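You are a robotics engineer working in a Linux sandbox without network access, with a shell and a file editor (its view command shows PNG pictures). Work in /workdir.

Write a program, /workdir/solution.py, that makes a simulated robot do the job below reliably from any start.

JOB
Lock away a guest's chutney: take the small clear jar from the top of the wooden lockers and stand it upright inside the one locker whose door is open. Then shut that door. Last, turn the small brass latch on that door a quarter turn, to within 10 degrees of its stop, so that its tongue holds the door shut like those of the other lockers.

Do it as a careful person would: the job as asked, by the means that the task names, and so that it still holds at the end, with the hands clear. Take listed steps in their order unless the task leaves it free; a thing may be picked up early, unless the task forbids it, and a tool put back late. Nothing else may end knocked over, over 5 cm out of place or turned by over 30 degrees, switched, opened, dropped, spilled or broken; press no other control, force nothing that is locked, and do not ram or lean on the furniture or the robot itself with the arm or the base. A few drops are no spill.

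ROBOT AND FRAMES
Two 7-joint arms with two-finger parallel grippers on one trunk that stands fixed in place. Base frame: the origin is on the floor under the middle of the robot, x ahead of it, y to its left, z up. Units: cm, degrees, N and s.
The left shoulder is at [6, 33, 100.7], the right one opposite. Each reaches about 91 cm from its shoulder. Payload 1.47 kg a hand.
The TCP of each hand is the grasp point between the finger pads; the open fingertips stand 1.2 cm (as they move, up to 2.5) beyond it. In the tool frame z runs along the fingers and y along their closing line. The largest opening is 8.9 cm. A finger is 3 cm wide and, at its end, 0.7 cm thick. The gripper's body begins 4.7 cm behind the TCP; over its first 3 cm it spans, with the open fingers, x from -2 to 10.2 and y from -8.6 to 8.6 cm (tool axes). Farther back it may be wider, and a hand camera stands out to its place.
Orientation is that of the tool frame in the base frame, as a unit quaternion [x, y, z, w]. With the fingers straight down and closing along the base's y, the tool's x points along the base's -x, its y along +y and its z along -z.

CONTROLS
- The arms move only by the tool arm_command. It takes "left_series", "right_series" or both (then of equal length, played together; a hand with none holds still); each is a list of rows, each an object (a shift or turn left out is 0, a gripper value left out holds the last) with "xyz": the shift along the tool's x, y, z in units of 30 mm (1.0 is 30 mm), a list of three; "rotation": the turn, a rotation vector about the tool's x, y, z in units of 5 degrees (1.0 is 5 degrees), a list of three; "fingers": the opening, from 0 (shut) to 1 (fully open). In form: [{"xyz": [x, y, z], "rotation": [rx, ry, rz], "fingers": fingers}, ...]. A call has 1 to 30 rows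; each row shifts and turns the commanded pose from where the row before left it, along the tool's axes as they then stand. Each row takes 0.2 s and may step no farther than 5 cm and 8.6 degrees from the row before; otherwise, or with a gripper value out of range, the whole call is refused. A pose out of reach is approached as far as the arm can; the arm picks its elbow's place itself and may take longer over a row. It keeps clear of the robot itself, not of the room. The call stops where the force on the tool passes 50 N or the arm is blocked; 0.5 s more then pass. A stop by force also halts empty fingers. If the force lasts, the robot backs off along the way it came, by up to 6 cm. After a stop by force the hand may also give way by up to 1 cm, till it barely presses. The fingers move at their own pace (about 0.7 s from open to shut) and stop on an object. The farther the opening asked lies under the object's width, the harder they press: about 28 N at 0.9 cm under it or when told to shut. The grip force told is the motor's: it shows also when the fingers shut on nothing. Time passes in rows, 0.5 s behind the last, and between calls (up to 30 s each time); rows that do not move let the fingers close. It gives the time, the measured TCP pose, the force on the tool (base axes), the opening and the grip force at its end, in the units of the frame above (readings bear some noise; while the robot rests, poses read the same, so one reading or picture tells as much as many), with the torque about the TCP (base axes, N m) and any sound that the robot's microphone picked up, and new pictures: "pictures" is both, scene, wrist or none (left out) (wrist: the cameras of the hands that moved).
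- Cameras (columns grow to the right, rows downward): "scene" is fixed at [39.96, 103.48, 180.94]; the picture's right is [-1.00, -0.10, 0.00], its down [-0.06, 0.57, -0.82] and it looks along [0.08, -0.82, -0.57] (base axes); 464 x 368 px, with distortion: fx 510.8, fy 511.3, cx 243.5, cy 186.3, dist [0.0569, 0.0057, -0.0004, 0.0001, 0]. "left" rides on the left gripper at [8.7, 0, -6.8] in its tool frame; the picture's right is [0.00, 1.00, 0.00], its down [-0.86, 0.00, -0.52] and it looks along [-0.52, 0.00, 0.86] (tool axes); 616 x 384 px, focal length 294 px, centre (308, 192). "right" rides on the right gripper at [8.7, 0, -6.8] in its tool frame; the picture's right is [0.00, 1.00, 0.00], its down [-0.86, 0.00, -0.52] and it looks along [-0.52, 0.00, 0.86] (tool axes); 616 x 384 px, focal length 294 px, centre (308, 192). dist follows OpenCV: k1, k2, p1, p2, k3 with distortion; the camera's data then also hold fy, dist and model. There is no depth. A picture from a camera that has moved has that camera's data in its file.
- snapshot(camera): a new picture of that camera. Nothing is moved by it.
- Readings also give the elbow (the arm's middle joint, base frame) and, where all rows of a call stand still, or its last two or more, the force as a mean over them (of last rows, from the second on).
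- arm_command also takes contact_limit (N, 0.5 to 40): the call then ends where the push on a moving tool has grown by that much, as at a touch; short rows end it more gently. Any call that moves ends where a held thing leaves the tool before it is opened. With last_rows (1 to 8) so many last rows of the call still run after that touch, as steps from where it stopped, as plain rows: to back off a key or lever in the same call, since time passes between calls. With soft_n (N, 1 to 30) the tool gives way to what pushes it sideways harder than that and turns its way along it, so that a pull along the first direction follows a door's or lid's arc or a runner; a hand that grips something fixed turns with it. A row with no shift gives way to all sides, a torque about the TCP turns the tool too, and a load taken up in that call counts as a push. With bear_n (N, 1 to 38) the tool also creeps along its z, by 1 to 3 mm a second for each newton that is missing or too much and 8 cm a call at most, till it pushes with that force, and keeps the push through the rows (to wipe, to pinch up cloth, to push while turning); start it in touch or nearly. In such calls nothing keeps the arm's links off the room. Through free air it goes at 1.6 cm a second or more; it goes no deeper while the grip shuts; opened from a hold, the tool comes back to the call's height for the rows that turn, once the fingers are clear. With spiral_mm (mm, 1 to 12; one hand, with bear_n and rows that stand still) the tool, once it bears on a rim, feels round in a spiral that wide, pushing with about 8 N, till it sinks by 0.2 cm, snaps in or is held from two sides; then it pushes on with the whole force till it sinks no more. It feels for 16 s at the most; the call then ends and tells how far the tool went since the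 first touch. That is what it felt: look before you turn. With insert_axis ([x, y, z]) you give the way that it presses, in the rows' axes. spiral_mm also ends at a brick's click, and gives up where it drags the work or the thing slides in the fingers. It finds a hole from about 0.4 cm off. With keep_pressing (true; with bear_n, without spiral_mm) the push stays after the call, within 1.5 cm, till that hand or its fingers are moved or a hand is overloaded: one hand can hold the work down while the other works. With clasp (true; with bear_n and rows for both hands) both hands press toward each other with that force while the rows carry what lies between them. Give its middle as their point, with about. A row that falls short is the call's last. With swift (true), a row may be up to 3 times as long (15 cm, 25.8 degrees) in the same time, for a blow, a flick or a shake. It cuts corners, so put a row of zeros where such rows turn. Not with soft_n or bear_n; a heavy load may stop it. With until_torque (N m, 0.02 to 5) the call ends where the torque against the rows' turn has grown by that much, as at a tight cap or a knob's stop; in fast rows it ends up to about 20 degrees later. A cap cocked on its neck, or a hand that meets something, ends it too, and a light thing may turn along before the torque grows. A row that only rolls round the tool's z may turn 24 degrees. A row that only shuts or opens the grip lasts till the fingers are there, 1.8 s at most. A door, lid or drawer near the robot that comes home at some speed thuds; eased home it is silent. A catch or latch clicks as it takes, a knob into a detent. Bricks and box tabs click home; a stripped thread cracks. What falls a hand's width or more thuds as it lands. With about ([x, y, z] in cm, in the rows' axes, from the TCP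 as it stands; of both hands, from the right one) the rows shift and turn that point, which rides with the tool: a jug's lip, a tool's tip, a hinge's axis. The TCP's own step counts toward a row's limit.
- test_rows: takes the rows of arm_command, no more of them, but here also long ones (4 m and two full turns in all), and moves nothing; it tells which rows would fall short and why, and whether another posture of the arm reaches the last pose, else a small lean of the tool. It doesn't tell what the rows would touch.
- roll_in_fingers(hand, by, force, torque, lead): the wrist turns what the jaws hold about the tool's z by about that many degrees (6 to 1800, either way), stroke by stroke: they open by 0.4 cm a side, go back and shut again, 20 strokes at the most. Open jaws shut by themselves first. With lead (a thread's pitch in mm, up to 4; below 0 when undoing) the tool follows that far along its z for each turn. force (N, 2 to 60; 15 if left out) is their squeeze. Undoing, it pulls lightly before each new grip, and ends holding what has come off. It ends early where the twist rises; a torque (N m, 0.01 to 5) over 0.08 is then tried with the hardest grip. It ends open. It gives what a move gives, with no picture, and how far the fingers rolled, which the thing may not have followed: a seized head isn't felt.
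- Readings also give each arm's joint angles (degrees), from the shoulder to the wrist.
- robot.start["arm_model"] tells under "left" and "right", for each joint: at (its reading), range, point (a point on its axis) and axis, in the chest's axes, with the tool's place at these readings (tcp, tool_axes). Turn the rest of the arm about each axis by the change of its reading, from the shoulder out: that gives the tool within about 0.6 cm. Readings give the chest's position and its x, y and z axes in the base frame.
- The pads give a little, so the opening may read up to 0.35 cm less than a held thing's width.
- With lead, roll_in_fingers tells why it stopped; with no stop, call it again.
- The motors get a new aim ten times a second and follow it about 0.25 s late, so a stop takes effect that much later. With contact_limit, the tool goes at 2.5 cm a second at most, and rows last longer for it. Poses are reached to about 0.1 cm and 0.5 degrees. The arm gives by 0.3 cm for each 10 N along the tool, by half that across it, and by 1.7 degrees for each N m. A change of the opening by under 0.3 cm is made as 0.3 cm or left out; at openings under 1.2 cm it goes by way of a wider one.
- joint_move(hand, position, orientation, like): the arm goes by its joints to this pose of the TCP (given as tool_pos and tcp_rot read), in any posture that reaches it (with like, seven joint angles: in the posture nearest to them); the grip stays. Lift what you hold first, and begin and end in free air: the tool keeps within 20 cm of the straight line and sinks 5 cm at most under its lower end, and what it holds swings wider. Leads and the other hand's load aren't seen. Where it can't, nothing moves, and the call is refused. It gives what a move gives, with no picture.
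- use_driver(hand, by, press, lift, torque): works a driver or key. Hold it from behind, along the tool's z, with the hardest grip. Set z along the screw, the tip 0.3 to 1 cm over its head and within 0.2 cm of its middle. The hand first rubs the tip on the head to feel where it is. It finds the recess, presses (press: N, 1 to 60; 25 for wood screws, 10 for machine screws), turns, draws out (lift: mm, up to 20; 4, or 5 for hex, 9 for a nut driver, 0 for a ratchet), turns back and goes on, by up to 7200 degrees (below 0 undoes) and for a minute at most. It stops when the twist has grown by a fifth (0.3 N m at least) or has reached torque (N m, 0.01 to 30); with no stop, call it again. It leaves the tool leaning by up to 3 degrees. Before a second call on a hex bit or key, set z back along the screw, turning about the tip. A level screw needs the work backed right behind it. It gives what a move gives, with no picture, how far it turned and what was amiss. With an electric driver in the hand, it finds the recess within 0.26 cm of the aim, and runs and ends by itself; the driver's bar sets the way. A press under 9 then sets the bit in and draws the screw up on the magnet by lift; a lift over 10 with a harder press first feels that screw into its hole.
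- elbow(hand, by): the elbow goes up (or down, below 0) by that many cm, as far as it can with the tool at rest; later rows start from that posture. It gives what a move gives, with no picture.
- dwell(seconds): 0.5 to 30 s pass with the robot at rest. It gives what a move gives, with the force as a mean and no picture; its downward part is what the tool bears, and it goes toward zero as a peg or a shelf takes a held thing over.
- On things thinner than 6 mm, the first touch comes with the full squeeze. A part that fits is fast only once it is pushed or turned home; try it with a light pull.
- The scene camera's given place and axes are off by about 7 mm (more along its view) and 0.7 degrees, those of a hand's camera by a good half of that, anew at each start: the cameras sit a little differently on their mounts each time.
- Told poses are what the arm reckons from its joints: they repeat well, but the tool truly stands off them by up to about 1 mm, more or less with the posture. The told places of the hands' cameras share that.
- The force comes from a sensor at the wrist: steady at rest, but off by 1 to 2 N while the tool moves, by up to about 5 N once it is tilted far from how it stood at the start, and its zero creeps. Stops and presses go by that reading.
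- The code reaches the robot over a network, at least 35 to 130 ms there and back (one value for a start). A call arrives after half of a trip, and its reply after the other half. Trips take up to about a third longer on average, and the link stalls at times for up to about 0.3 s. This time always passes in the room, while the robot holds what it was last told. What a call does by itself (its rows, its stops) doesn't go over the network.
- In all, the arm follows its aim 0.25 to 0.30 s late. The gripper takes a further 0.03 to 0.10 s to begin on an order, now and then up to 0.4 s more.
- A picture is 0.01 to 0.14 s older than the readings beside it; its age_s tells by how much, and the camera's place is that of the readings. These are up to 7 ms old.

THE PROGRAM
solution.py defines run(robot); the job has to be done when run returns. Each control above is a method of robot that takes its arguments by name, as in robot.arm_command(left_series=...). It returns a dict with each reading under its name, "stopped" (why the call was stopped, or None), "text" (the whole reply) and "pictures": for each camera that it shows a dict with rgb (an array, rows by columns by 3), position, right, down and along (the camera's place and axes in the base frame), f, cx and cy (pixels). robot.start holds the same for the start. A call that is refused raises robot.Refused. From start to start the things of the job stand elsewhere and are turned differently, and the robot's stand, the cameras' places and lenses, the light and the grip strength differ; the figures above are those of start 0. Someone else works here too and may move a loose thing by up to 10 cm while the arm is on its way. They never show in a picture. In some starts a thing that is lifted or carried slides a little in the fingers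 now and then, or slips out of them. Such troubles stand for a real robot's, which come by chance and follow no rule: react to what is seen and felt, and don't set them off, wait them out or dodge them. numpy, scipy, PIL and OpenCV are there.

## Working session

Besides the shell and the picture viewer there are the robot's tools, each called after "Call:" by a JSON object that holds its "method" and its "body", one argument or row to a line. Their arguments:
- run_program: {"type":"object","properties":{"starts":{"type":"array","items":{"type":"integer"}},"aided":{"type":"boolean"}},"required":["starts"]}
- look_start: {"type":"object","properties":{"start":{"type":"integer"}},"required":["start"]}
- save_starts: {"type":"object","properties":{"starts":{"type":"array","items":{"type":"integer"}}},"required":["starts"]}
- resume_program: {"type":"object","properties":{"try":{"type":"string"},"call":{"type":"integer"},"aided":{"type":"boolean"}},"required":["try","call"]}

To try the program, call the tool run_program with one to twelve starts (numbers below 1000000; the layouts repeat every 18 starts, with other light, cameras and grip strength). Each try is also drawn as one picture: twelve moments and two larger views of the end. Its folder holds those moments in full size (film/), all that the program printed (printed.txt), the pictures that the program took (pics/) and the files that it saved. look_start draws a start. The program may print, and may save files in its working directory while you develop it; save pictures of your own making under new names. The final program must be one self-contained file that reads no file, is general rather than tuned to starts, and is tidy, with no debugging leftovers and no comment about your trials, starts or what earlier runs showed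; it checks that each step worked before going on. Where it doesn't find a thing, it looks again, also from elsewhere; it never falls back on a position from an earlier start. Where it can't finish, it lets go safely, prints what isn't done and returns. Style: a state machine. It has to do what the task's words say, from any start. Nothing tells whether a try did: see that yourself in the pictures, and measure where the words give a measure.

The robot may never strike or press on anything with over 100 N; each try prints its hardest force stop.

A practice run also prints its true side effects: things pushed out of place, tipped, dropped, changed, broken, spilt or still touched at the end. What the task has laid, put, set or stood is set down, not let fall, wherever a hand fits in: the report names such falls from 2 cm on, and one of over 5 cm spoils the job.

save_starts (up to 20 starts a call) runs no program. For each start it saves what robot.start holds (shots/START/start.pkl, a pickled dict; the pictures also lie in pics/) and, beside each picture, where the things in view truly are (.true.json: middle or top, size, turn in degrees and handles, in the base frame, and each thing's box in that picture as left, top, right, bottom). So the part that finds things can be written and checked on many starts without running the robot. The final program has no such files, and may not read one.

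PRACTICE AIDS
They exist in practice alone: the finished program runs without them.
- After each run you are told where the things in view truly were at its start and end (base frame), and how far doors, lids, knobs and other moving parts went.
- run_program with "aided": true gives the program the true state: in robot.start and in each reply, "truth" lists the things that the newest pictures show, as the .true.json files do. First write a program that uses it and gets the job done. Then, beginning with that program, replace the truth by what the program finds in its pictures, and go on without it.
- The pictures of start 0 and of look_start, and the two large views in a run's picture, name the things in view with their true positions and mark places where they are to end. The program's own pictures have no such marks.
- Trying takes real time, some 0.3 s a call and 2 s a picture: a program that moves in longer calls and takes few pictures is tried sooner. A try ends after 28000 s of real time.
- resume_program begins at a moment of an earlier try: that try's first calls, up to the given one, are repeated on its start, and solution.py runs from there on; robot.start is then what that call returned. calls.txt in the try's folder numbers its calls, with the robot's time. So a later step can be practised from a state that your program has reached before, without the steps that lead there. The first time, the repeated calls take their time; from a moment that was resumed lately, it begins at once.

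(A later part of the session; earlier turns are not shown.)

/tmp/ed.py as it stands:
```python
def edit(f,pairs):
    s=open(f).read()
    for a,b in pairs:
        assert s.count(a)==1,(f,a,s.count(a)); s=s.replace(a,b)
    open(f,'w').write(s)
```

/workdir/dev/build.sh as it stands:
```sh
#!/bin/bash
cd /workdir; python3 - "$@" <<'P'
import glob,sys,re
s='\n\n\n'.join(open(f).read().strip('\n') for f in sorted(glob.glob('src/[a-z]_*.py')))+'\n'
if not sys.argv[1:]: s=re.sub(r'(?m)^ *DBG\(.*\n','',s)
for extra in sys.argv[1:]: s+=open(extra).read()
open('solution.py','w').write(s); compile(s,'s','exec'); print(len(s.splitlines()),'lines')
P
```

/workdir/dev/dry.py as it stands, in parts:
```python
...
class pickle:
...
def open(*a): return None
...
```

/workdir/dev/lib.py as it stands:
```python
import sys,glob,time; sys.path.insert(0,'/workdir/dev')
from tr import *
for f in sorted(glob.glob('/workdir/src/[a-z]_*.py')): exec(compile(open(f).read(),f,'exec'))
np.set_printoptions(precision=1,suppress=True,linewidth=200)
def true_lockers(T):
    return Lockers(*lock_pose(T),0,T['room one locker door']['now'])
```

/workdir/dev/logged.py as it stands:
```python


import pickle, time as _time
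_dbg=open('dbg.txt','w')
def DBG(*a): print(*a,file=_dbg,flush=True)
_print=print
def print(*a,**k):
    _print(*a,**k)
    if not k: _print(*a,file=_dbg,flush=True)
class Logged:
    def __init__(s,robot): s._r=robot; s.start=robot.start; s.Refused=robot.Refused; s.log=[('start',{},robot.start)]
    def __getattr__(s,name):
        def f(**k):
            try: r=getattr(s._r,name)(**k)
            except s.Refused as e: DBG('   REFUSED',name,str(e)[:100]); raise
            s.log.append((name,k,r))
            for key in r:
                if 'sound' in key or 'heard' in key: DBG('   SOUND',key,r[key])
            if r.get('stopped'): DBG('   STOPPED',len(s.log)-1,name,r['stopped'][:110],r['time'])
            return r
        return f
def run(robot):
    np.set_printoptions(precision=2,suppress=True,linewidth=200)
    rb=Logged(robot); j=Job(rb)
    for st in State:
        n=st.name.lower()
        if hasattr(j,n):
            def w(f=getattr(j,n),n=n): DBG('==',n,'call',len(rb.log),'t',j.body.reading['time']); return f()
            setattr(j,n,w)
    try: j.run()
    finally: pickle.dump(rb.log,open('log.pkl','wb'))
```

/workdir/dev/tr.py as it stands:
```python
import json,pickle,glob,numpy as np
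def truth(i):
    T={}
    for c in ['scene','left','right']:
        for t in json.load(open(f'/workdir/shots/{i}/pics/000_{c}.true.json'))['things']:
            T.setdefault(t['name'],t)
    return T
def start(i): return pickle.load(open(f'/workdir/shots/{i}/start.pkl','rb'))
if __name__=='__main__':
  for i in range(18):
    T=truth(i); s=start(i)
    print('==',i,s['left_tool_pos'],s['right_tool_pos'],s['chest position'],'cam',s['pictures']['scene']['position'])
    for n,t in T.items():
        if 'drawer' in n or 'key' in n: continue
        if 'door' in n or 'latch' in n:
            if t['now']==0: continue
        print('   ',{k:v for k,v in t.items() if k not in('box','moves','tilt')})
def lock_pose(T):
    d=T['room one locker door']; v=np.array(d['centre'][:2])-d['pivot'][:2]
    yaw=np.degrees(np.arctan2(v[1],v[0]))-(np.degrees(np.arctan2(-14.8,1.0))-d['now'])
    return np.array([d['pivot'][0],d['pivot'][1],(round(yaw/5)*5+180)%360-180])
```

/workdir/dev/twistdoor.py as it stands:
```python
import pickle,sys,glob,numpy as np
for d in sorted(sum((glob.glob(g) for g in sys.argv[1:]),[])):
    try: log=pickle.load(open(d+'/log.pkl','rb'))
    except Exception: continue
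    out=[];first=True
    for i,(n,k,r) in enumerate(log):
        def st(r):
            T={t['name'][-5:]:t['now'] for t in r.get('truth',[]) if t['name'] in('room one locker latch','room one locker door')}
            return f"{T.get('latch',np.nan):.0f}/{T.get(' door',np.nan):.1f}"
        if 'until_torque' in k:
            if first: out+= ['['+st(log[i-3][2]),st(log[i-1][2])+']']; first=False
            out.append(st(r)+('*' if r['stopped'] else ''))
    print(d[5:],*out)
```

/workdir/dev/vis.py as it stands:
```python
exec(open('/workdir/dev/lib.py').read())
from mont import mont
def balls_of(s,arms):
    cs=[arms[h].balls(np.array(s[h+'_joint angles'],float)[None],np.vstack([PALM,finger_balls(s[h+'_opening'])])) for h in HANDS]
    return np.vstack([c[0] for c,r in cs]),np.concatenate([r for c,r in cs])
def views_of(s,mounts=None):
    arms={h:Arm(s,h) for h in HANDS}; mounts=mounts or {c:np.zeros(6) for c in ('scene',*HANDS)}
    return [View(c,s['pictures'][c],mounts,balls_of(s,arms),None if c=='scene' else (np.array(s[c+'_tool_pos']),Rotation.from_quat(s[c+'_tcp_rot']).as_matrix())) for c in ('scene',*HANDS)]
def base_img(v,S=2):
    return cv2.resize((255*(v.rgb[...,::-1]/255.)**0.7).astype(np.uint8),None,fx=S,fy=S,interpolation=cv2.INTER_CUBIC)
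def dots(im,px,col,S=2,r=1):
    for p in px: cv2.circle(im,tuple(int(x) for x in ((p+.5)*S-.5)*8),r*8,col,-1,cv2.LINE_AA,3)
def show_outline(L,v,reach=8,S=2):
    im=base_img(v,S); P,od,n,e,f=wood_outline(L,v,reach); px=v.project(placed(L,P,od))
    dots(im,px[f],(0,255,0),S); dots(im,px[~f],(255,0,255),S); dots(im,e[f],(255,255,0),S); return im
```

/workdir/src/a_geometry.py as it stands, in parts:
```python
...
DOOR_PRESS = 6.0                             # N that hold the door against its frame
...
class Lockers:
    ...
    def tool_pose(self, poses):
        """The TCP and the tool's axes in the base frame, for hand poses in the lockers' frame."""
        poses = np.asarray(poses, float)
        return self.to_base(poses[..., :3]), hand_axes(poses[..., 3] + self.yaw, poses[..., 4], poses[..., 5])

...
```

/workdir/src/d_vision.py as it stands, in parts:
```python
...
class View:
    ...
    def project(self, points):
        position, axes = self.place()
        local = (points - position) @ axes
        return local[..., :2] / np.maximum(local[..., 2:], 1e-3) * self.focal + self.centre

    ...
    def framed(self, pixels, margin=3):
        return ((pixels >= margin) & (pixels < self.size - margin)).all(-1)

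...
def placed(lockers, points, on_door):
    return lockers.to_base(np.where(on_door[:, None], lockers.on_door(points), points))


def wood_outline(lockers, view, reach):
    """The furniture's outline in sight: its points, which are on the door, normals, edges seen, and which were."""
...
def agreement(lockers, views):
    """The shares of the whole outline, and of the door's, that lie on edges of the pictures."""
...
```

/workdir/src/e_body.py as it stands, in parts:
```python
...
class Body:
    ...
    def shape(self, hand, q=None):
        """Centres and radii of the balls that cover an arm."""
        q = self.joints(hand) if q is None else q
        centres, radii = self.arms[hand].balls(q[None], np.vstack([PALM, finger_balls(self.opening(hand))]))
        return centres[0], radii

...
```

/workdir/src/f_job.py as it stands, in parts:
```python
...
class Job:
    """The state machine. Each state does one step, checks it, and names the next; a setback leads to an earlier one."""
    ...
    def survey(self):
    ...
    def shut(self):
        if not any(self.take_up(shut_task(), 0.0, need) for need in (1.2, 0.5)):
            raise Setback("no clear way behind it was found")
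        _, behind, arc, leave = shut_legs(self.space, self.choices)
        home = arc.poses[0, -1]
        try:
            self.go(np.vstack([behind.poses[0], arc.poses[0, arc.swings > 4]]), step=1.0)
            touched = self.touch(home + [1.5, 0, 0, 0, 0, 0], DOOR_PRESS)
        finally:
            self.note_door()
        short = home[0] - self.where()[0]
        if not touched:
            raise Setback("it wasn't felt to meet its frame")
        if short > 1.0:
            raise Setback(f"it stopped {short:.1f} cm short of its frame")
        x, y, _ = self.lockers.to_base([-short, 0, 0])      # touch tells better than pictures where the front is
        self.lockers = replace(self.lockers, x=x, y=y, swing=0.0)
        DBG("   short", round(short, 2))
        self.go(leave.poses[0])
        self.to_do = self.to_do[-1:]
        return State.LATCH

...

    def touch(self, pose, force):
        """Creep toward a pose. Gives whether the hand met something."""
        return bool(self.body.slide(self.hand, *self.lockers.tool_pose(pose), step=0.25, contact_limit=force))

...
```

```bash
cd /workdir && OMP_NUM_THREADS=1 python3 dev/slips.py 'runs/02[01]_*' | cut -c1-200; grep -h -E "SOUND|REFUSED|Setback" runs/02[01]_*/dbg.txt | cut -c1-120 | sort | uniq -c; python3 dev/twistdoor.py 'runs/02[01]_*'
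```

```text
020_start54
  36 t+5.9..9.0 rows 12 [ -7.  -25.8 113.5]->[ -7.3 -16.   82.8] slid 0.5 jar [ -6.7 -15.9  78.1] tilt 2 op 6.12 gf 25.2  
020_start55
  29 t+1.0..2.9 rows 3 [ 22.  -24.8 112.5]->[ 18.9 -24.8 113.7] slid 3.7 jar [ 20.  -24.6 105.8] tilt 6 op 6.15 gf 27.6  
020_start56
  31 t+6.0..9.2 rows 12 [ -7.2 -41.7 113.9]->[ -7.  -16.2  83. ] slid 0.6 jar [ -6.7 -16.   78.1] tilt 1 op 6.12 gf 26.9  
021_start61
  33 t+0.0..1.0 rows 2 [ 16.7 -33.  109.7]->[ 16.8 -33.1 112.8] slid 3.1 jar [ 17.2 -33.3 105.6] tilt 1 op 6.16 gf 24.0  
021_start71
  65 t+5.0..8.2 rows 12 [ -7.1 -16.8 112.7]->[ -7.1 -16.6  82.8] slid 0.7 jar [ -6.7 -16.4  77.9] tilt 1 op 6.12 gf 26.4  
      1    REFUSED joint_move it found no way there; nothing moved
      1    SOUND heard thud
      1 Setback in trying to carry the jar: it has slid down 3.2 cm in the fingers.
      1 Setback in trying to carry the jar: it has slid down 3.9 cm in the fingers.
      1 Setback in trying to take the jar: it is 7.9 cm from where it was.
      1 Setback in trying to take the jar: it is 8.2 cm from where it was.
020_start54 [90/-0.0 90/-0.0] 76/-0.0 62/-0.0 48/-0.0 34/-0.0 20/-0.0 6/-0.0 1/-0.0 0/0.0*
020_start55 [90/-0.0 87/-0.0] 73/-0.0 59/-0.0 45/-0.0 31/-0.0 17/-0.0 3/-0.0 -0/0.0*
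020_start56 [90/-0.0 90/-0.0] 76/-0.0 62/-0.0 48/-0.0 34/-0.0 20/-0.0 6/-0.0 1/-0.0 -0/0.0*
020_start57 [90/-0.0 90/0.0] 76/-0.0 62/-0.0 48/-0.0 34/-0.0 20/-0.0 6/-0.0 1/-0.0 -0/0.0*
020_start58 [90/-0.0 90/-0.0] 76/-0.0 62/-0.0 48/-0.0 34/-0.0 20/-0.0 6/-0.0 1/-0.0 -0/0.0*
020_start60 [90/-0.0 90/-0.0] 76/-0.0 62/-0.0 48/-0.0 34/-0.0 20/-0.0 6/-0.0 1/-0.0 -0/0.0*
021_start61 [90/-0.0 90/0.0] 76/-0.0 62/-0.0 48/-0.0 34/-0.0 20/-0.0 6/-0.0 1/-0.0 -0/0.0*
021_start63 [90/-0.0 90/-0.0] 76/-0.0 62/-0.0 48/-0.0 34/-0.0 20/-0.0 6/-0.0 1/-0.0 -0/-0.0*
021_start64 [90/-0.0 90/0.0] 76/-0.0 62/-0.0 48/-0.0 34/-0.0 20/-0.0 6/-0.0 1/-0.0 -0/0.0*
021_start65 [90/-0.0 90/-0.0] 76/-0.0 62/-0.0 48/-0.0 34/-0.0 20/-0.0 6/-0.0 1/-0.0 0/0.0*
021_start66 [90/-0.0 90/-0.0] 76/-0.0 62/-0.0 48/-0.0 34/-0.0 20/-0.0 6/-0.0 1/-0.0 0/0.0*
021_start71 [90/-0.0 90/-0.0] 76/-0.0 62/-0.0 48/-0.0 34/-0.0 20/-0.0 6/-0.0 1/-0.0 -0/0.0*
```

View /workdir/runs/021_start61/film.png

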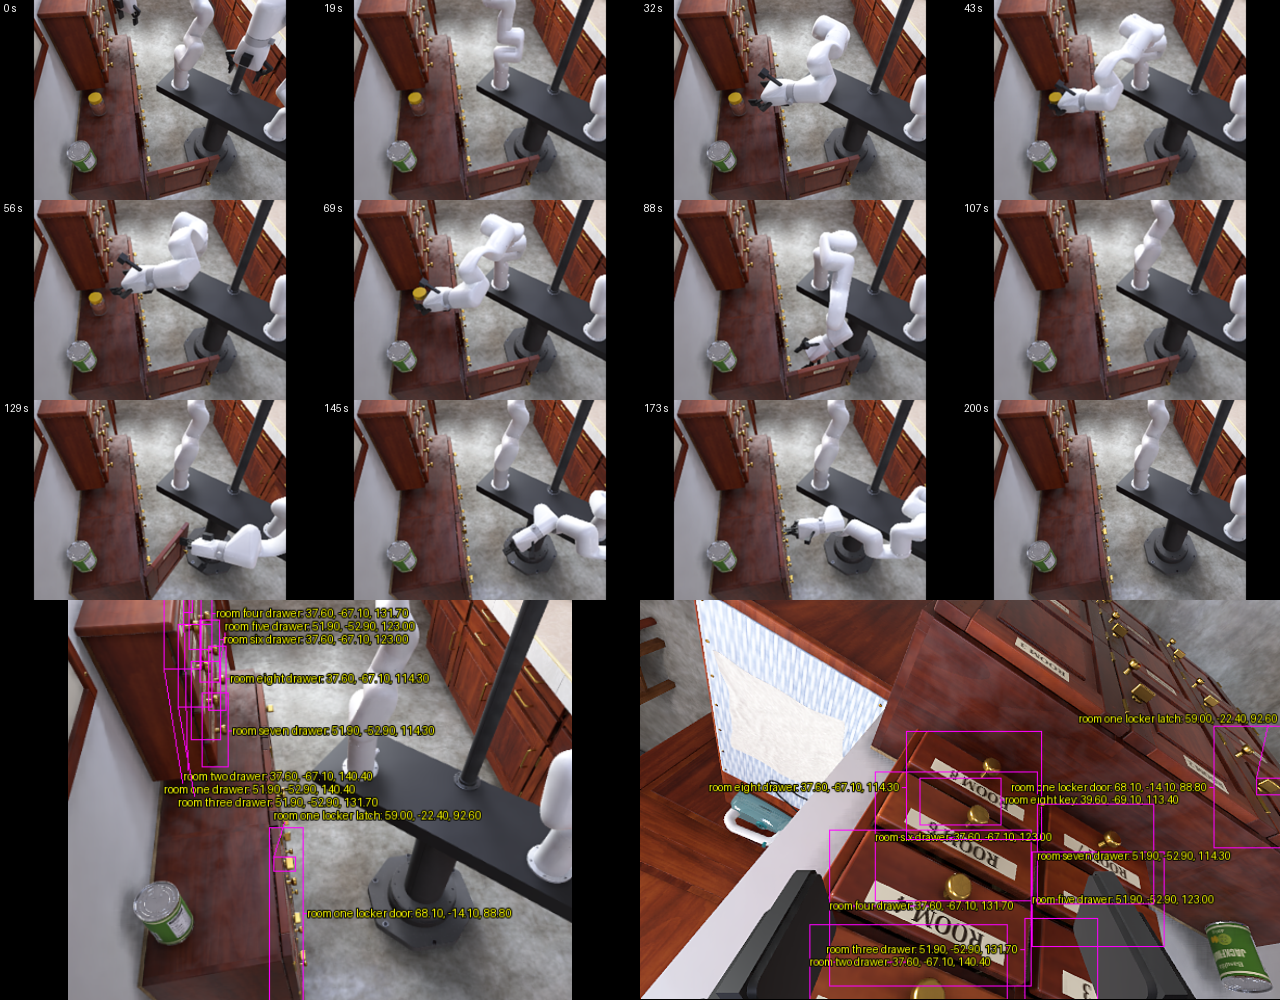

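```bash
cd /workdir && grep -l "SOUND" runs/02[01]_*/dbg.txt; grep -B6 -A4 -E "SOUND|REFUSED" runs/02[01]_*/dbg.txt | cut -c1-200; grep -c "SOUND" runs/01[5-9]*/dbg.txt | grep -v ":0"
```

```text
runs/021_start71/dbg.txt
runs/020_start58/dbg.txt-   route left 6.0 2 [10.94  2.43  2.43]
runs/020_start58/dbg.txt-   STOPPED 65 arm_command stopped in row 11 (left hand): the force on the tool changed by as much as was asked; the commanded pose now l 103.9
runs/020_start58/dbg.txt-   short -0.11
runs/020_start58/dbg.txt-== latch call 67 t 105.7
runs/020_start58/dbg.txt-   plan left [-0.17  0.21  6.86] [-84.46 -59.86 149.02 103.56  87.93 -61.63 -17.34] 4.2 3.5
runs/020_start58/dbg.txt-   route left 6.0 4 [ 2.36  3.69 -1.14]
runs/020_start58/dbg.txt:   REFUSED joint_move it found no way there; nothing moved
runs/020_start58/dbg.txt-   STOPPED 96 arm_command stopped in row 3 (left hand): the torque grew by the amount asked; the commanded pose is now the measured one 151.7
runs/020_start58/dbg.txt-== clear call 100 t 155.3
runs/020_start58/dbg.txt-   route left 6.0 4 [ 3.34 11.53 11.53]
runs/020_start58/dbg.txt-Done: the jar is locked away.
--
runs/021_start71/dbg.txt-   hold [ 11.15 -15.    78.53] [-0.27  0.01 -0.78] 0.88 6.12
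runs/021_start71/dbg.txt-== seek call 77 t 94.6
runs/021_start71/dbg.txt-Jar upright at [ 11.6 -14.9] in the locker.
runs/021_start71/dbg.txt-== shut call 77 t 94.6
runs/021_start71/dbg.txt-   plan left [ 21.51 -22.8   -7.4   25.65  26.81 126.6 ] [-24.26  -6.37  -0.02 125.24  44.89 108.7   96.68] 3.1 3.9
runs/021_start71/dbg.txt-   route left 6.0 4 [4.79 2.77 2.77]
runs/021_start71/dbg.txt:   SOUND heard thud
runs/021_start71/dbg.txt-   STOPPED 95 arm_command stopped in row 13 (left hand): the force on the tool changed by as much as was asked; the commanded pose now l 134.7
runs/021_start71/dbg.txt-   short -0.03
runs/021_start71/dbg.txt-== latch call 97 t 136.7
runs/021_start71/dbg.txt-   plan left [-0.05  0.39  6.94] [-83.23 -60.18 147.81 103.83  88.84 -60.68 -17.34] 4.4 3.4
runs/015_start29/dbg.txt:1
runs/015_start36/dbg.txt:1
runs/016_start24/dbg.txt:1
runs/019_start87/dbg.txt:1
```

```bash
cd /workdir && cat > /tmp/door.py <<'E'
exec(open('/workdir/dev/lib.py').read())
import pickle
for d in sorted(sum((glob.glob(g) for g in sys.argv[1:]),[])):
    log=pickle.load(open(d+'/log.pkl','rb')); out=[]; door=85
    for i,(n,k,r) in enumerate(log):
        for t in r.get('truth',[]):
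            if t['name']=='room one locker door' and abs(t['now']-door)>0.05:
                door=t['now']; s=k.get('left_series',k.get('right_series',[]))
                out.append(f"{i}:{n[:5]}x{len(s)} {door:.1f}{'*' if r.get('stopped') else ''}{' THUD' if 'heard' in r and r['heard'] else ''}")
        if r.get('heard'): out.append(f"<{i} {r['heard']}>")
    print(d[5:],*out,sep=' | ')
E
OMP_NUM_THREADS=1 python3 /tmp/door.py 'runs/02[01]_*' runs/015_start29 runs/015_start36
```

```text
015_start29 | 99:arm_cx30 46.2 | 100:arm_cx20 6.0 | 101:arm_cx15 -0.0* THUD | <101 thud>
015_start36 | 145:arm_cx30 44.4 | 146:arm_cx19 7.6 | 147:arm_cx16 -0.0* THUD | <147 thud>
020_start54 | 70:arm_cx30 44.8 | 71:arm_cx19 6.4 | 72:arm_cx17 -0.0*
020_start55 | 89:arm_cx30 46.6 | 90:arm_cx20 5.7 | 91:arm_cx15 -0.0*
020_start56 | 63:arm_cx30 46.8 | 64:arm_cx20 6.2 | 65:arm_cx16 -0.0*
020_start57 | 82:arm_cx30 44.2 | 83:arm_cx19 5.9 | 84:arm_cx17 -0.0*
020_start58 | 63:arm_cx30 44.0 | 64:arm_cx19 5.7 | 65:arm_cx14 -0.0*
020_start60 | 60:arm_cx30 45.0 | 61:arm_cx19 6.6 | 62:arm_cx15 -0.0*
021_start61 | 99:arm_cx30 46.4 | 100:arm_cx20 6.1 | 101:arm_cx15 -0.0*
021_start63 | 71:arm_cx30 44.5 | 72:arm_cx19 5.8 | 73:arm_cx15 -0.0*
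021_start64 | 98:arm_cx30 55.8 | 99:arm_cx30 10.3 | 100:arm_cx3 5.8 | 101:arm_cx14 -0.0*
021_start65 | 58:arm_cx30 44.3 | 59:arm_cx19 5.8 | 60:arm_cx17 -0.0*
021_start66 | 100:arm_cx30 56.1 | 101:arm_cx30 10.7 | 102:arm_cx3 6.2 | 103:arm_cx16 -0.0*
021_start71 | 93:arm_cx30 44.5 | 94:arm_cx19 6.2 | 95:arm_cx16 -0.0* THUD | <95 thud>
```

```bash
cd /workdir && python3 - <<'E'
exec(open('/tmp/ed.py').read())
edit('src/f_job.py',[("self.touch(home + [1.5, 0, 0, 0, 0, 0], DOOR_PRESS)","self.touch(home + [1.5, 0, 0, 0, 0, 0], DOOR_PRESS, step=0.15)"),
("    def touch(self, pose, force):","    def touch(self, pose, force, step=0.25):"),
("*self.lockers.tool_pose(pose), step=0.25, contact_limit=force))","*self.lockers.tool_pose(pose), step, contact_limit=force))")])
E
dev/build.sh dev/logged.py
```

```text
1572 lines
```

Call:
{"method": "run_program", "body": {
  "starts": [89,47,72,62,67,105],
  "aided": true
}}

```text
start 89: the program ran to its end; ended at 214 s after 149 calls; force stops 0; side effects: none; picture: runs/022_start89/film.png
truly, at the start (base frame, cm): chutney jar middle [81.2, 10.8, 110.5], turned 124.0 degrees; room one locker top [71.8, 3.0, 73.6], turned 0.0 degrees; room one locker door middle [42.5, 15.7, 88.8], turned to 85.0 degrees (shut 0.0, open 95.0); room one locker latch middle [30.5, 15.3, 92.3], turned to 90.0 degrees (shut 0.0, open 90.0); jackfruit tin middle [71.8, 15.4, 111.1], turned 0.0 degrees
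truly, at the end (base frame, cm): room one locker door middle [58.2, 3.2, 88.8], turned to 0.0 degrees (shut 0.0, open 95.0); room one locker latch middle [57.6, -9.1, 92.6], turned to 0.0 degrees (shut 0.0, open 90.0)
truly, parts that move: room one locker door turns from 0 (shut) to 95 (open) degrees: 85 at the start, -0 to 85 on the way, 0 at the end; room one locker latch turns from 0 (shut) to 90 (open) degrees: 90 at the start, -0 to 90 on the way, 0 at the end; room five drawer slides from 0 (shut) to 89 (open) mm: 0 at the start, 0 to 0 on the way, 0 at the end; room three drawer slides from 0 (shut) to 89 (open) mm: 0 at the start, 0 to 0 on the way, 0 at the end; room one drawer slides from 0 (shut) to 89 (open) mm: 0 at the start, 0 to 0 on the way, 0 at the end; room seven drawer slides from 0 (shut) to 89 (open) mm: 0 at the start, 0 to 0 on the way, 0 at the end; room four drawer slides from 0 (shut) to 89 (open) mm: 0 at the start, 0 to 0 on the way, 0 at the end; room six drawer slides from 0 (shut) to 89 (open) mm: 0 at the start, 0 to 0 on the way, 0 at the end
Done: the jar is locked away.

start 47: the program ran to its end; ended at 197 s after 131 calls; force stops 0; side effects: none; picture: runs/022_start47/film.png
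truly, at the start (base frame, cm): chutney jar middle [54.6, -29.5, 110.5], turned -4.0 degrees; room one locker top [74.1, -20.3, 73.6], turned -45.0 degrees; room one locker door middle [62.4, 9.4, 88.8], turned to 85.0 degrees (shut 0.0, open 95.0); room one locker latch middle [53.6, 17.5, 92.3], turned to 90.0 degrees (shut 0.0, open 90.0); room six drawer middle [34.1, -63.6, 123.0], slid to 0.0 (shut 0.0, open 8.9); room four drawer middle [34.1, -63.6, 131.7], slid to 0.0 (shut 0.0, open 8.9); room eight drawer middle [34.1, -63.6, 114.3], slid to 0.0 (shut 0.0, open 8.9); room eight key middle [36.1, -65.6, 113.4], turned -135.0 degrees; room five drawer middle [48.4, -49.3, 123.0], slid to 0.0 (shut 0.0, open 8.9); room three drawer middle [48.4, -49.3, 131.7], slid to 0.0 (shut 0.0, open 8.9); room seven drawer middle [48.4, -49.3, 114.3], slid to 0.0 (shut 0.0, open 8.9); room one drawer middle [48.4, -49.3, 140.4], slid to 0.0 (shut 0.0, open 8.9); room seven key middle [50.4, -51.3, 113.4], turned -135.0 degrees; room three locker latch middle [13.1, -61.3, 92.6], turned to 0.0 degrees (shut 0.0, open 90.0); room two locker latch middle [34.3, -40.0, 92.6], turned to 0.0 degrees (shut 0.0, open 90.0); room three locker door middle [22.2, -53.0, 88.8], turned to 0.0 degrees (shut 0.0, open 95.0)
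truly, at the end (base frame, cm): chutney jar middle [73.1, -19.2, 78.5], turned 27.0 degrees; room one locker top [74.1, -20.3, 73.6], turned -45.0 degrees; room one locker door middle [64.6, -10.6, 88.8], turned to -0.0 degrees (shut 0.0, open 95.0); room one locker latch middle [55.5, -18.8, 92.6], turned to 0.0 degrees (shut 0.0, open 90.0); room two drawer middle [34.1, -63.6, 140.4], slid to 0.0 (shut 0.0, open 8.9); room four drawer middle [34.1, -63.6, 131.7], slid to 0.0 (shut 0.0, open 8.9); room six drawer middle [34.1, -63.6, 123.0], slid to 0.0 (shut 0.0, open 8.9); room eight drawer middle [34.1, -63.6, 114.3], slid to 0.0 (shut 0.0, open 8.9); room one drawer middle [48.4, -49.3, 140.4], slid to 0.0 (shut 0.0, open 8.9); room three drawer middle [48.4, -49.3, 131.7], slid to 0.0 (shut 0.0, open 8.9)
truly, parts that move: room one locker door turns from 0 (shut) to 95 (open) degrees: 85 at the start, -0 to 85 on the way, -0 at the end; room one locker latch turns from 0 (shut) to 90 (open) degrees: 90 at the start, -0 to 90 on the way, 0 at the end; room six drawer slides from 0 (shut) to 89 (open) mm: 0 at the start, 0 to 0 on the way, 0 at the end; room four drawer slides from 0 (shut) to 89 (open) mm: 0 at the start, 0 to 0 on the way, 0 at the end; room eight drawer slides from 0 (shut) to 89 (open) mm: 0 at the start, 0 to 0 on the way, 0 at the end; room five drawer slides from 0 (shut) to 89 (open) mm: 0 at the start, 0 to 0 on the way, 0 at the end; room three drawer slides from 0 (shut) to 89 (open) mm: 0 at the start, 0 to 0 on the way, 0 at the end; room seven drawer slides from 0 (shut) to 89 (open) mm: 0 at the start, 0 to 0 on the way, 0 at the end
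Done: the jar is locked away.

start 72: the program ran to its end; ended at 169 s after 112 calls; force stops 0; side effects: none; picture: runs/022_start72/film.png
truly, at the start (base frame, cm): chutney jar middle [69.3, -24.7, 110.5], turned -106.0 degrees; room one locker top [81.2, -13.3, 73.6], turned -45.0 degrees; room one locker door middle [69.4, 16.4, 88.8], turned to 85.0 degrees (shut 0.0, open 95.0); room one locker latch middle [60.7, 24.6, 92.3], turned to 90.0 degrees (shut 0.0, open 90.0); room four drawer middle [41.2, -56.5, 131.7], slid to 0.0 (shut 0.0, open 8.9); room six drawer middle [41.2, -56.5, 123.0], slid to 0.0 (shut 0.0, open 8.9); room eight drawer middle [41.2, -56.5, 114.3], slid to 0.0 (shut 0.0, open 8.9); room three drawer middle [55.4, -42.2, 131.7], slid to 0.0 (shut 0.0, open 8.9); room five drawer middle [55.4, -42.2, 123.0], slid to 0.0 (shut 0.0, open 8.9); room one drawer middle [55.4, -42.2, 140.4], slid to 0.0 (shut 0.0, open 8.9); room seven drawer middle [55.4, -42.2, 114.3], slid to 0.0 (shut 0.0, open 8.9); room five key middle [57.5, -44.2, 122.1], turned -135.0 degrees; room seven key middle [57.5, -44.2, 113.4], turned -135.0 degrees; room three locker latch middle [20.2, -54.2, 92.6], turned to 0.0 degrees (shut 0.0, open 90.0); room three locker door middle [29.3, -46.0, 88.8], turned to 0.0 degrees (shut 0.0, open 95.0); room two locker latch middle [41.4, -33.0, 92.6], turned to 0.0 degrees (shut 0.0, open 90.0)
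truly, at the end (base frame, cm): chutney jar middle [81.7, -10.4, 78.5], turned -87.0 degrees; room one locker top [81.2, -13.3, 73.6], turned -45.0 degrees; room one locker door middle [71.7, -3.5, 88.8], turned to 0.0 degrees (shut 0.0, open 95.0); room one locker latch middle [62.6, -11.7, 92.6], turned to -0.0 degrees (shut 0.0, open 90.0); room four drawer middle [41.2, -56.5, 131.7], slid to 0.0 (shut 0.0, open 8.9); room six drawer middle [41.2, -56.5, 123.0], slid to 0.0 (shut 0.0, open 8.9); room three drawer middle [55.4, -42.2, 131.7], slid to 0.0 (shut 0.0, open 8.9); room one drawer middle [55.4, -42.2, 140.4], slid to 0.0 (shut 0.0, open 8.9); room eight drawer middle [41.2, -56.5, 114.3], slid to 0.0 (shut 0.0, open 8.9); room five drawer middle [55.4, -42.2, 123.0], slid to 0.0 (shut 0.0, open 8.9); room seven drawer middle [55.4, -42.2, 114.3], slid to 0.0 (shut 0.0, open 8.9); room five key middle [57.5, -44.2, 122.1], turned -135.0 degrees
truly, parts that move: room one locker door turns from 0 (shut) to 95 (open) degrees: 85 at the start, -0 to 85 on the way, 0 at the end; room one locker latch turns from 0 (shut) to 90 (open) degrees: 90 at the start, -0 to 90 on the way, -0 at the end; room four drawer slides from 0 (shut) to 89 (open) mm: 0 at the start, 0 to 0 on the way, 0 at the end; room six drawer slides from 0 (shut) to 89 (open) mm: 0 at the start, 0 to 0 on the way, 0 at the end; room eight drawer slides from 0 (shut) to 89 (open) mm: 0 at the start, 0 to 0 on the way, 0 at the end; room three drawer slides from 0 (shut) to 89 (open) mm: 0 at the start, 0 to 0 on the way, 0 at the end; room five drawer slides from 0 (shut) to 89 (open) mm: 0 at the start, 0 to 0 on the way, 0 at the end; room one drawer slides from 0 (shut) to 89 (open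) mm: 0 at the start, 0 to 0 on the way, 0 at the end
Done: the jar is locked away.

start 62: the program ran to its end; ended at 161 s after 104 calls; force stops 0; side effects: none; picture: runs/022_start62/film.png
truly, at the start (base frame, cm): chutney jar middle [60.7, 38.4, 110.5], turned -104.0 degrees; room one locker top [66.8, 38.0, 73.6], turned 0.0 degrees; room one locker door middle [37.5, 50.7, 88.8], turned to 85.0 degrees (shut 0.0, open 95.0); room one locker latch middle [25.5, 50.3, 92.3], turned to 90.0 degrees (shut 0.0, open 90.0); room five drawer middle [69.1, -0.7, 123.0], slid to 0.0 (shut 0.0, open 8.9); room three drawer middle [69.1, -0.7, 131.7], slid to 0.0 (shut 0.0, open 8.9); room two locker latch middle [52.6, -4.1, 92.6], turned to 0.0 degrees (shut 0.0, open 90.0); room seven drawer middle [69.1, -0.7, 114.3], slid to 0.0 (shut 0.0, open 8.9); room five key middle [71.9, -0.7, 122.1], turned -90.0 degrees; room two locker door middle [53.2, 8.2, 88.8], turned to 0.0 degrees (shut 0.0, open 95.0); room seven key middle [71.9, -0.7, 113.4], turned -90.0 degrees
truly, at the end (base frame, cm): chutney jar middle [66.1, 39.5, 78.5], turned -25.0 degrees; room one locker top [66.8, 38.0, 73.6], turned 0.0 degrees; room one locker door middle [53.2, 38.2, 88.8], turned to 0.0 degrees (shut 0.0, open 95.0); room one locker latch middle [52.6, 25.9, 92.6], turned to -0.0 degrees (shut 0.0, open 90.0); room six drawer middle [69.1, -20.9, 123.0], slid to 0.0 (shut 0.0, open 8.9)
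truly, parts that move: room one locker door turns from 0 (shut) to 95 (open) degrees: 85 at the start, -0 to 85 on the way, 0 at the end; room one locker latch turns from 0 (shut) to 90 (open) degrees: 90 at the start, -0 to 90 on the way, -0 at the end; room five drawer slides from 0 (shut) to 89 (open) mm: 0 at the start, 0 to 0 on the way, 0 at the end; room three drawer slides from 0 (shut) to 89 (open) mm: 0 at the start, 0 to 0 on the way, 0 at the end; room two locker latch turns from 0 (shut) to 90 (open) degrees: 0 at the start, 0 to 0 on the way, 0 at the end; room seven drawer slides from 0 (shut) to 89 (open) mm: 0 at the start, 0 to 0 on the way, 0 at the end; room two locker door turns from 0 (shut) to 95 (open) degrees: 0 at the start, 0 to 0 on the way, 0 at the end; room six drawer slides from 0 (shut) to 89 (open) mm: 0 at the start, 0 to 0 on the way, 0 at the end
Done: the jar is locked away.

start 67: the program ran to its end; ended at 173 s after 125 calls; force stops 0; side effects: none; picture: runs/022_start67/film.png
truly, at the start (base frame, cm): chutney jar middle [71.6, -8.7, 110.5], turned -166.0 degrees; room one locker top [71.8, 3.0, 73.6], turned 0.0 degrees; room one locker door middle [42.5, 15.7, 88.8], turned to 85.0 degrees (shut 0.0, open 95.0); room one locker latch middle [30.5, 15.3, 92.3], turned to 90.0 degrees (shut 0.0, open 90.0)
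truly, at the end (base frame, cm): room one locker door middle [58.2, 3.2, 88.8], turned to 0.0 degrees (shut 0.0, open 95.0); room one locker latch middle [57.6, -9.1, 92.6], turned to 0.0 degrees (shut 0.0, open 90.0)
truly, parts that move: room one locker door turns from 0 (shut) to 95 (open) degrees: 85 at the start, -0 to 85 on the way, 0 at the end; room one locker latch turns from 0 (shut) to 90 (open) degrees: 90 at the start, -0 to 90 on the way, 0 at the end; room three drawer slides from 0 (shut) to 89 (open) mm: 0 at the start, 0 to 0 on the way, 0 at the end; room five drawer slides from 0 (shut) to 89 (open) mm: 0 at the start, 0 to 0 on the way, 0 at the end; room one drawer slides from 0 (shut) to 89 (open) mm: 0 at the start, 0 to 0 on the way, 0 at the end; room seven drawer slides from 0 (shut) to 89 (open) mm: 0 at the start, 0 to 0 on the way, 0 at the end; room four drawer slides from 0 (shut) to 89 (open) mm: 0 at the start, 0 to 0 on the way, 0 at the end; room six drawer slides from 0 (shut) to 89 (open) mm: 0 at the start, 0 to 0 on the way, 0 at the end
Setback in trying to take the jar: it is 7.0 cm from where it was.
Done: the jar is locked away.

start 105: the program ran to its end; ended at 218 s after 159 calls; force stops 0; side effects: none; picture: runs/022_start105/film.png
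truly, at the start (base frame, cm): chutney jar middle [69.6, 21.5, 110.5], turned 92.0 degrees; room one locker top [66.8, 43.0, 73.6], turned 0.0 degrees; room one locker door middle [37.5, 55.7, 88.8], turned to 85.0 degrees (shut 0.0, open 95.0); room one locker latch middle [25.5, 55.3, 92.3], turned to 90.0 degrees (shut 0.0, open 90.0); room five drawer middle [69.1, 4.3, 123.0], slid to 0.0 (shut 0.0, open 8.9); room two locker latch middle [52.6, 0.9, 92.6], turned to 0.0 degrees (shut 0.0, open 90.0); room three drawer middle [69.1, 4.3, 131.7], slid to 0.0 (shut 0.0, open 8.9); room seven drawer middle [69.1, 4.3, 114.3], slid to 0.0 (shut 0.0, open 8.9); room one drawer middle [69.1, 4.3, 140.4], slid to 0.0 (shut 0.0, open 8.9); room six drawer middle [69.1, -15.9, 123.0], slid to 0.0 (shut 0.0, open 8.9); room four drawer middle [69.1, -15.9, 131.7], slid to 0.0 (shut 0.0, open 8.9); room two locker door middle [53.2, 13.2, 88.8], turned to 0.0 degrees (shut 0.0, open 95.0); room two drawer middle [69.1, -15.9, 140.4], slid to 0.0 (shut 0.0, open 8.9)
truly, at the end (base frame, cm): chutney jar middle [65.1, 41.1, 78.5], turned 134.0 degrees; room one locker top [66.8, 43.0, 73.6], turned 0.0 degrees; room one locker door middle [53.2, 43.2, 88.8], turned to 0.0 degrees (shut 0.0, open 95.0); room one locker latch middle [52.6, 30.9, 92.6], turned to 0.0 degrees (shut 0.0, open 90.0); room two drawer middle [69.1, -15.9, 140.4], slid to 0.0 (shut 0.0, open 8.9); room four drawer middle [69.1, -15.9, 131.7], slid to 0.0 (shut 0.0, open 8.9); room six drawer middle [69.1, -15.9, 123.0], slid to 0.0 (shut 0.0, open 8.9)
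truly, parts that move: room one locker door turns from 0 (shut) to 95 (open) degrees: 85 at the start, -0 to 85 on the way, 0 at the end; room one locker latch turns from 0 (shut) to 90 (open) degrees: 90 at the start, -0 to 90 on the way, 0 at the end; room five drawer slides from 0 (shut) to 89 (open) mm: 0 at the start, 0 to 0 on the way, 0 at the end; room two locker latch turns from 0 (shut) to 90 (open) degrees: 0 at the start, 0 to 0 on the way, 0 at the end; room three drawer slides from 0 (shut) to 89 (open) mm: 0 at the start, 0 to 0 on the way, 0 at the end; room seven drawer slides from 0 (shut) to 89 (open) mm: 0 at the start, 0 to 0 on the way, 0 at the end; room one drawer slides from 0 (shut) to 89 (open) mm: 0 at the start, 0 to 0 on the way, 0 at the end; room six drawer slides from 0 (shut) to 89 (open) mm: 0 at the start, 0 to 0 on the way, 0 at the end
Setback in trying to take the jar: it is 6.6 cm from where it was.
Done: the jar is locked away.
```

```bash
cd /workdir && OMP_NUM_THREADS=1 python3 /tmp/door.py 'runs/022_*'; grep -h -E "short|SOUND|REFUSED" runs/022_*/dbg.txt; python3 dev/twistdoor.py 'runs/022_*'; OMP_NUM_THREADS=1 python3 dev/slips.py 'runs/022_*' | cut -c1-200
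rm -rf src_v3; cp -r src src_v3; dev/build.sh; awk 'length>120' solution.py; grep -n -i -E "DBG|truth|open\(|pickle|trial|start [0-9]|layout" solution.py
python3 - <<'E'
import ast,re
src=open('/workdir/solution.py').read(); t=ast.parse(src)
names=[n.id for n in ast.walk(t) if isinstance(n,ast.Name) and isinstance(n.ctx,ast.Load)]+[n.attr for n in ast.walk(t) if isinstance(n,ast.Attribute) and isinstance(n.ctx,ast.Load)]
for n in ast.walk(t):
    if isinstance(n,(ast.FunctionDef,ast.ClassDef)) and n.name not in names and not n.name.startswith('__'): print('unreferenced def',n.name)
    if isinstance(n,ast.FunctionDef):
        loads={x.id for x in ast.walk(n) if isinstance(x,ast.Name) and isinstance(x.ctx,ast.Load)}
        for x in ast.walk(n):
            if isinstance(x,ast.Name) and isinstance(x.ctx,ast.Store) and x.id not in loads and x.id!='_': print('unused',n.name,x.id)
            if isinstance(x,ast.arg) and x.arg not in loads and x.arg not in('self','_'): print('unused arg',n.name,x.arg)
    if isinstance(n,ast.Attribute) and isinstance(n.ctx,ast.Store) and n.attr not in names: print('unused attr',n.attr)
for n in t.body:
    if isinstance(n,ast.Assign):
        for x in ast.walk(n):
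            if isinstance(x,ast.Name) and isinstance(x.ctx,ast.Store) and x.id not in names: print('unused const',x.id)
    if isinstance(n,(ast.Import,ast.ImportFrom)):
        for a in n.names:
            if (a.asname or a.name) not in names: print('unused import',a.name)
E
```

```text
022_start105 | 102:arm_cx30 44.1 | 103:arm_cx19 5.8 | 104:arm_cx25 -0.0*
022_start47 | 69:arm_cx30 44.7 | 70:arm_cx19 5.8 | 71:arm_cx24 -0.0*
022_start62 | 52:arm_cx30 44.5 | 53:arm_cx19 6.0 | 54:arm_cx25 -0.0*
022_start67 | 78:arm_cx30 44.6 | 79:arm_cx19 6.4 | 80:arm_cx28 -0.0*
022_start72 | 59:arm_cx30 43.6 | 60:arm_cx19 4.9 | 61:arm_cx29 -0.0*
022_start89 | 106:arm_cx30 44.6 | 107:arm_cx19 6.5 | 108:arm_cx29 -0.0*
   short 0.03
   short -0.19
   short 0.07
   short -0.04
   short 0.6
   short -0.06
022_start105 [90/-0.0 84/0.0] 70/-0.0 56/-0.0 42/-0.0 28/-0.0 14/-0.0 9/-0.0 4/-0.0 -0/-0.0*
022_start47 [90/-0.0 90/-0.0] 76/-0.0 62/-0.0 48/-0.0 34/-0.0 20/-0.0 6/-0.0 1/-0.0 -0/0.0*
022_start62 [90/-0.0 87/0.0] 73/-0.0 59/-0.0 45/-0.0 31/-0.0 17/-0.0 3/-0.0 -0/-0.0*
022_start67 [90/-0.0 87/-0.0] 73/-0.0 59/-0.0 45/-0.0 31/-0.0 17/-0.0 3/-0.0 -0/0.0*
022_start72 [90/-0.0 90/-0.0] 76/-0.0 62/-0.0 48/-0.0 34/-0.0 20/-0.0 6/-0.0 1/-0.0 -0/0.0*
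022_start89 [90/-0.0 87/0.0] 73/-0.0 59/-0.0 45/-0.0 31/-0.0 17/-0.0 3/-0.0 -0/0.0*
1535 lines
919:            trial = adopt(values)
920:            outlines = [(view, placed(trial, points, on_door), *rest) for view, points, on_door, *rest in woodwork]
unreferenced def survey
unreferenced def seek
unreferenced def fetch
unreferenced def carry
unreferenced def set_down
unreferenced def shut
unreferenced def clear
```

```bash
cd /workdir && grep -H "short" runs/0[12]*/dbg.txt | grep -v Setback | awk '{print $NF}' | sort -n | tr '\n' ' '; echo; cat runs/022_start72/dbg.txt | cut -c1-160; cat dev/all54.py; cat > /tmp/e72.py <<'E'
exec(open('/workdir/dev/lib.py').read())
import pickle
np.set_printoptions(precision=2)
log=pickle.load(open('runs/022_start72/log.pkl','rb'))
T={t['name']:t for t in log[0][2]['truth']}; print(true_lockers(T))
class R:
    def __init__(s,st): s.start=st; s.Refused=KeyError
DBG=print
j=Job(R(log[0][2])); j.survey(); print(j.lockers,agreement(j.lockers,j.views),j.body.mounts)
from PIL import Image
ims=[]
for v in j.views:
    im=v.rgb.clip(0,255).astype(np.uint8).copy()
    pts,od,n,seen,found=wood_outline(j.lockers,v,4)
    for p,f in zip(v.project(placed(j.lockers,pts,od)),found):
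        if v.framed(p): im[int(p[1]+.5),int(p[0]+.5)]=(0,255,0) if f else (0,128,255)
    ims.append(np.pad(im,((0,384-im.shape[0]),(0,0),(0,0))))
Image.fromarray(np.hstack(ims)).save('/tmp/a.png')
E
OMP_NUM_THREADS=1 python3 /tmp/e72.py
```

```text
-0.52 -0.19 -0.19 -0.19 -0.18 -0.18 -0.16 -0.16 -0.13 -0.12 -0.12 -0.11 -0.11 -0.11 -0.1 -0.1 -0.07 -0.07 -0.06 -0.06 -0.05 -0.05 -0.05 -0.05 -0.04 -0.04 -0.04 -0.03 -0.03 -0.03 -0.03 -0.02 -0.02 -0.02 0.01 0.01 0.03 0.05 0.07 0.14 0.18 0.24 0.35 0.6 
== survey call 1 t 0.0
Lockers at (81.8, 7.3), turned -44.7; door 1 is open by 86.
== seek call 1 t 0.0
Jar upright at [ 14.3 -31.5] on the lockers.
== fetch call 1 t 0.0
   plan right [-1.52 24.73 17.63 12.27  2.14  0.22  0.77  0.5 ] [ 58.4    8.55 -22.05  87.17 -62.51  81.09  91.54] 6.8 2.2
   route left 6.0 2 [5.49 8.14 8.14]
   route right 6.0 3 [ 6.03  3.02 -0.75]
== carry call 26 t 34.8
   hold [ 12.94 -31.41 112.68] [-0.    0.11  0.01] 0.86 6.16
   hold [  9.93 -31.38 112.9 ] [-0.01  0.1   0.03] 0.92 6.16
   hold [ -7.16 -18.24 112.87] [-0.02  0.15  0.03] 0.9 6.16
   hold [ -7.2  -15.82  82.94] [-0.01  0.12 -0.06] 0.76 6.16
   hold [ 11.75 -12.93  80.45] [-0.03  0.11  0.02] 0.86 6.16
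== set_down call 36 t 46.5
   hold [ 11.75 -12.93  80.45] [-0.02  0.1   0.01] 0.9 6.16
   STOPPED 37 arm_command stopped in row 14 (right hand): the force on the tool changed by as much as was asked; the commanded pose now  50.1
   hold [ 11.73 -12.88  77.69] [-0.03  0.12  0.01] 0.96 6.16
== seek call 44 t 57.0
Jar upright at [ 12.4 -12.6] in the locker.
== shut call 44 t 57.0
   plan left [  23.98   36.34   -0.96   10.29   10.   -101.06] [-16.48  52.98 -15.49  56.48  80.35 117.92 -15.77] 2.8 4.0
   route right 6.0 4 [2.92 3.65 3.65]
   route left 6.0 3 [8.14 2.6  2.6 ]
   STOPPED 61 arm_command stopped in row 18 (left hand): the force on the tool changed by as much as was asked; the commanded pose now l 97.3
   short 0.6
== latch call 63 t 99.1
   plan right [-0.04  0.49  7.  ] [ 43.37  42.16  16.68  98.51 -89.02 105.32 140.62] 4.0 3.4
   route left 6.0 3 [2.86 8.51 8.51]
   route right 6.0 3 [ 4.47  3.12 -0.94]
   STOPPED 102 arm_command stopped in row 4 (right hand): the torque grew by the amount asked; the commanded pose is now the measured one 154.5
== clear call 106 t 158.1
   route right 6.0 3 [3.18 5.79 5.79]
Done: the jar is locked away.
exec(open('/workdir/dev/vis.py').read())
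np.set_printoptions(precision=2)
TIN={}
for i in range(54):
    T=truth(i)
    if 'jackfruit tin' in T: TIN[i%18]=np.array(T['jackfruit tin']['centre'])
for i in range(int(sys.argv[1]),int(sys.argv[2])):
    V=views_of(start(i)); TT=truth(i); T=true_lockers(TT); rng=np.random.default_rng(0)
    L=fit_lockers(guess_lockers(V,rng),V,(24,14,8,5,3))
    pickle.dump((L.__dict__,V[0].mounts),open(f'shots/{i}/fit.pkl','wb'))
    def e(p,q): return '-' if p is None else (L.to_base(p)-q)[:2] if q is not None else ('at',p[:2].round(1).tolist())
    print(i,np.array(agreement(L,V)),'latch',T.from_base(L.to_base([0,LATCH_Y,0]))[:2]-[0,LATCH_Y],'sw %.1f'%(L.swing-T.swing),'jar',e(find_jar(L,V),TT['chutney jar']['centre']),e(find_jar(L,V[:1]),TT['chutney jar']['centre']),'tin',e(find_tin(L,V),TIN.get(i%18)),flush=True)
Lockers(x=np.float64(81.5), y=np.float64(7.7), yaw=np.float64(-45.0), bay=0, swing=85.0)
Lockers at (81.8, 7.3), turned -44.7; door 1 is open by 86.
Lockers(x=np.float64(81.83422975861481), y=np.float64(7.318615363824076), yaw=np.float64(-44.70454525808681), bay=0, swing=np.float64(85.58929376795338)) (np.float64(0.5338208409506399), np.float64(0.6538461538461539)) {'scene': array([-0.08, -0.36,  0.19,  0.04, -0.26,  0.72]), 'left': array([-0.27, -0.03,  0.36, -0.14, -0.3 , -0.24]), 'right': array([-0.08, -0.08,  0.04,  0.98,  1.03,  0.03])}
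```

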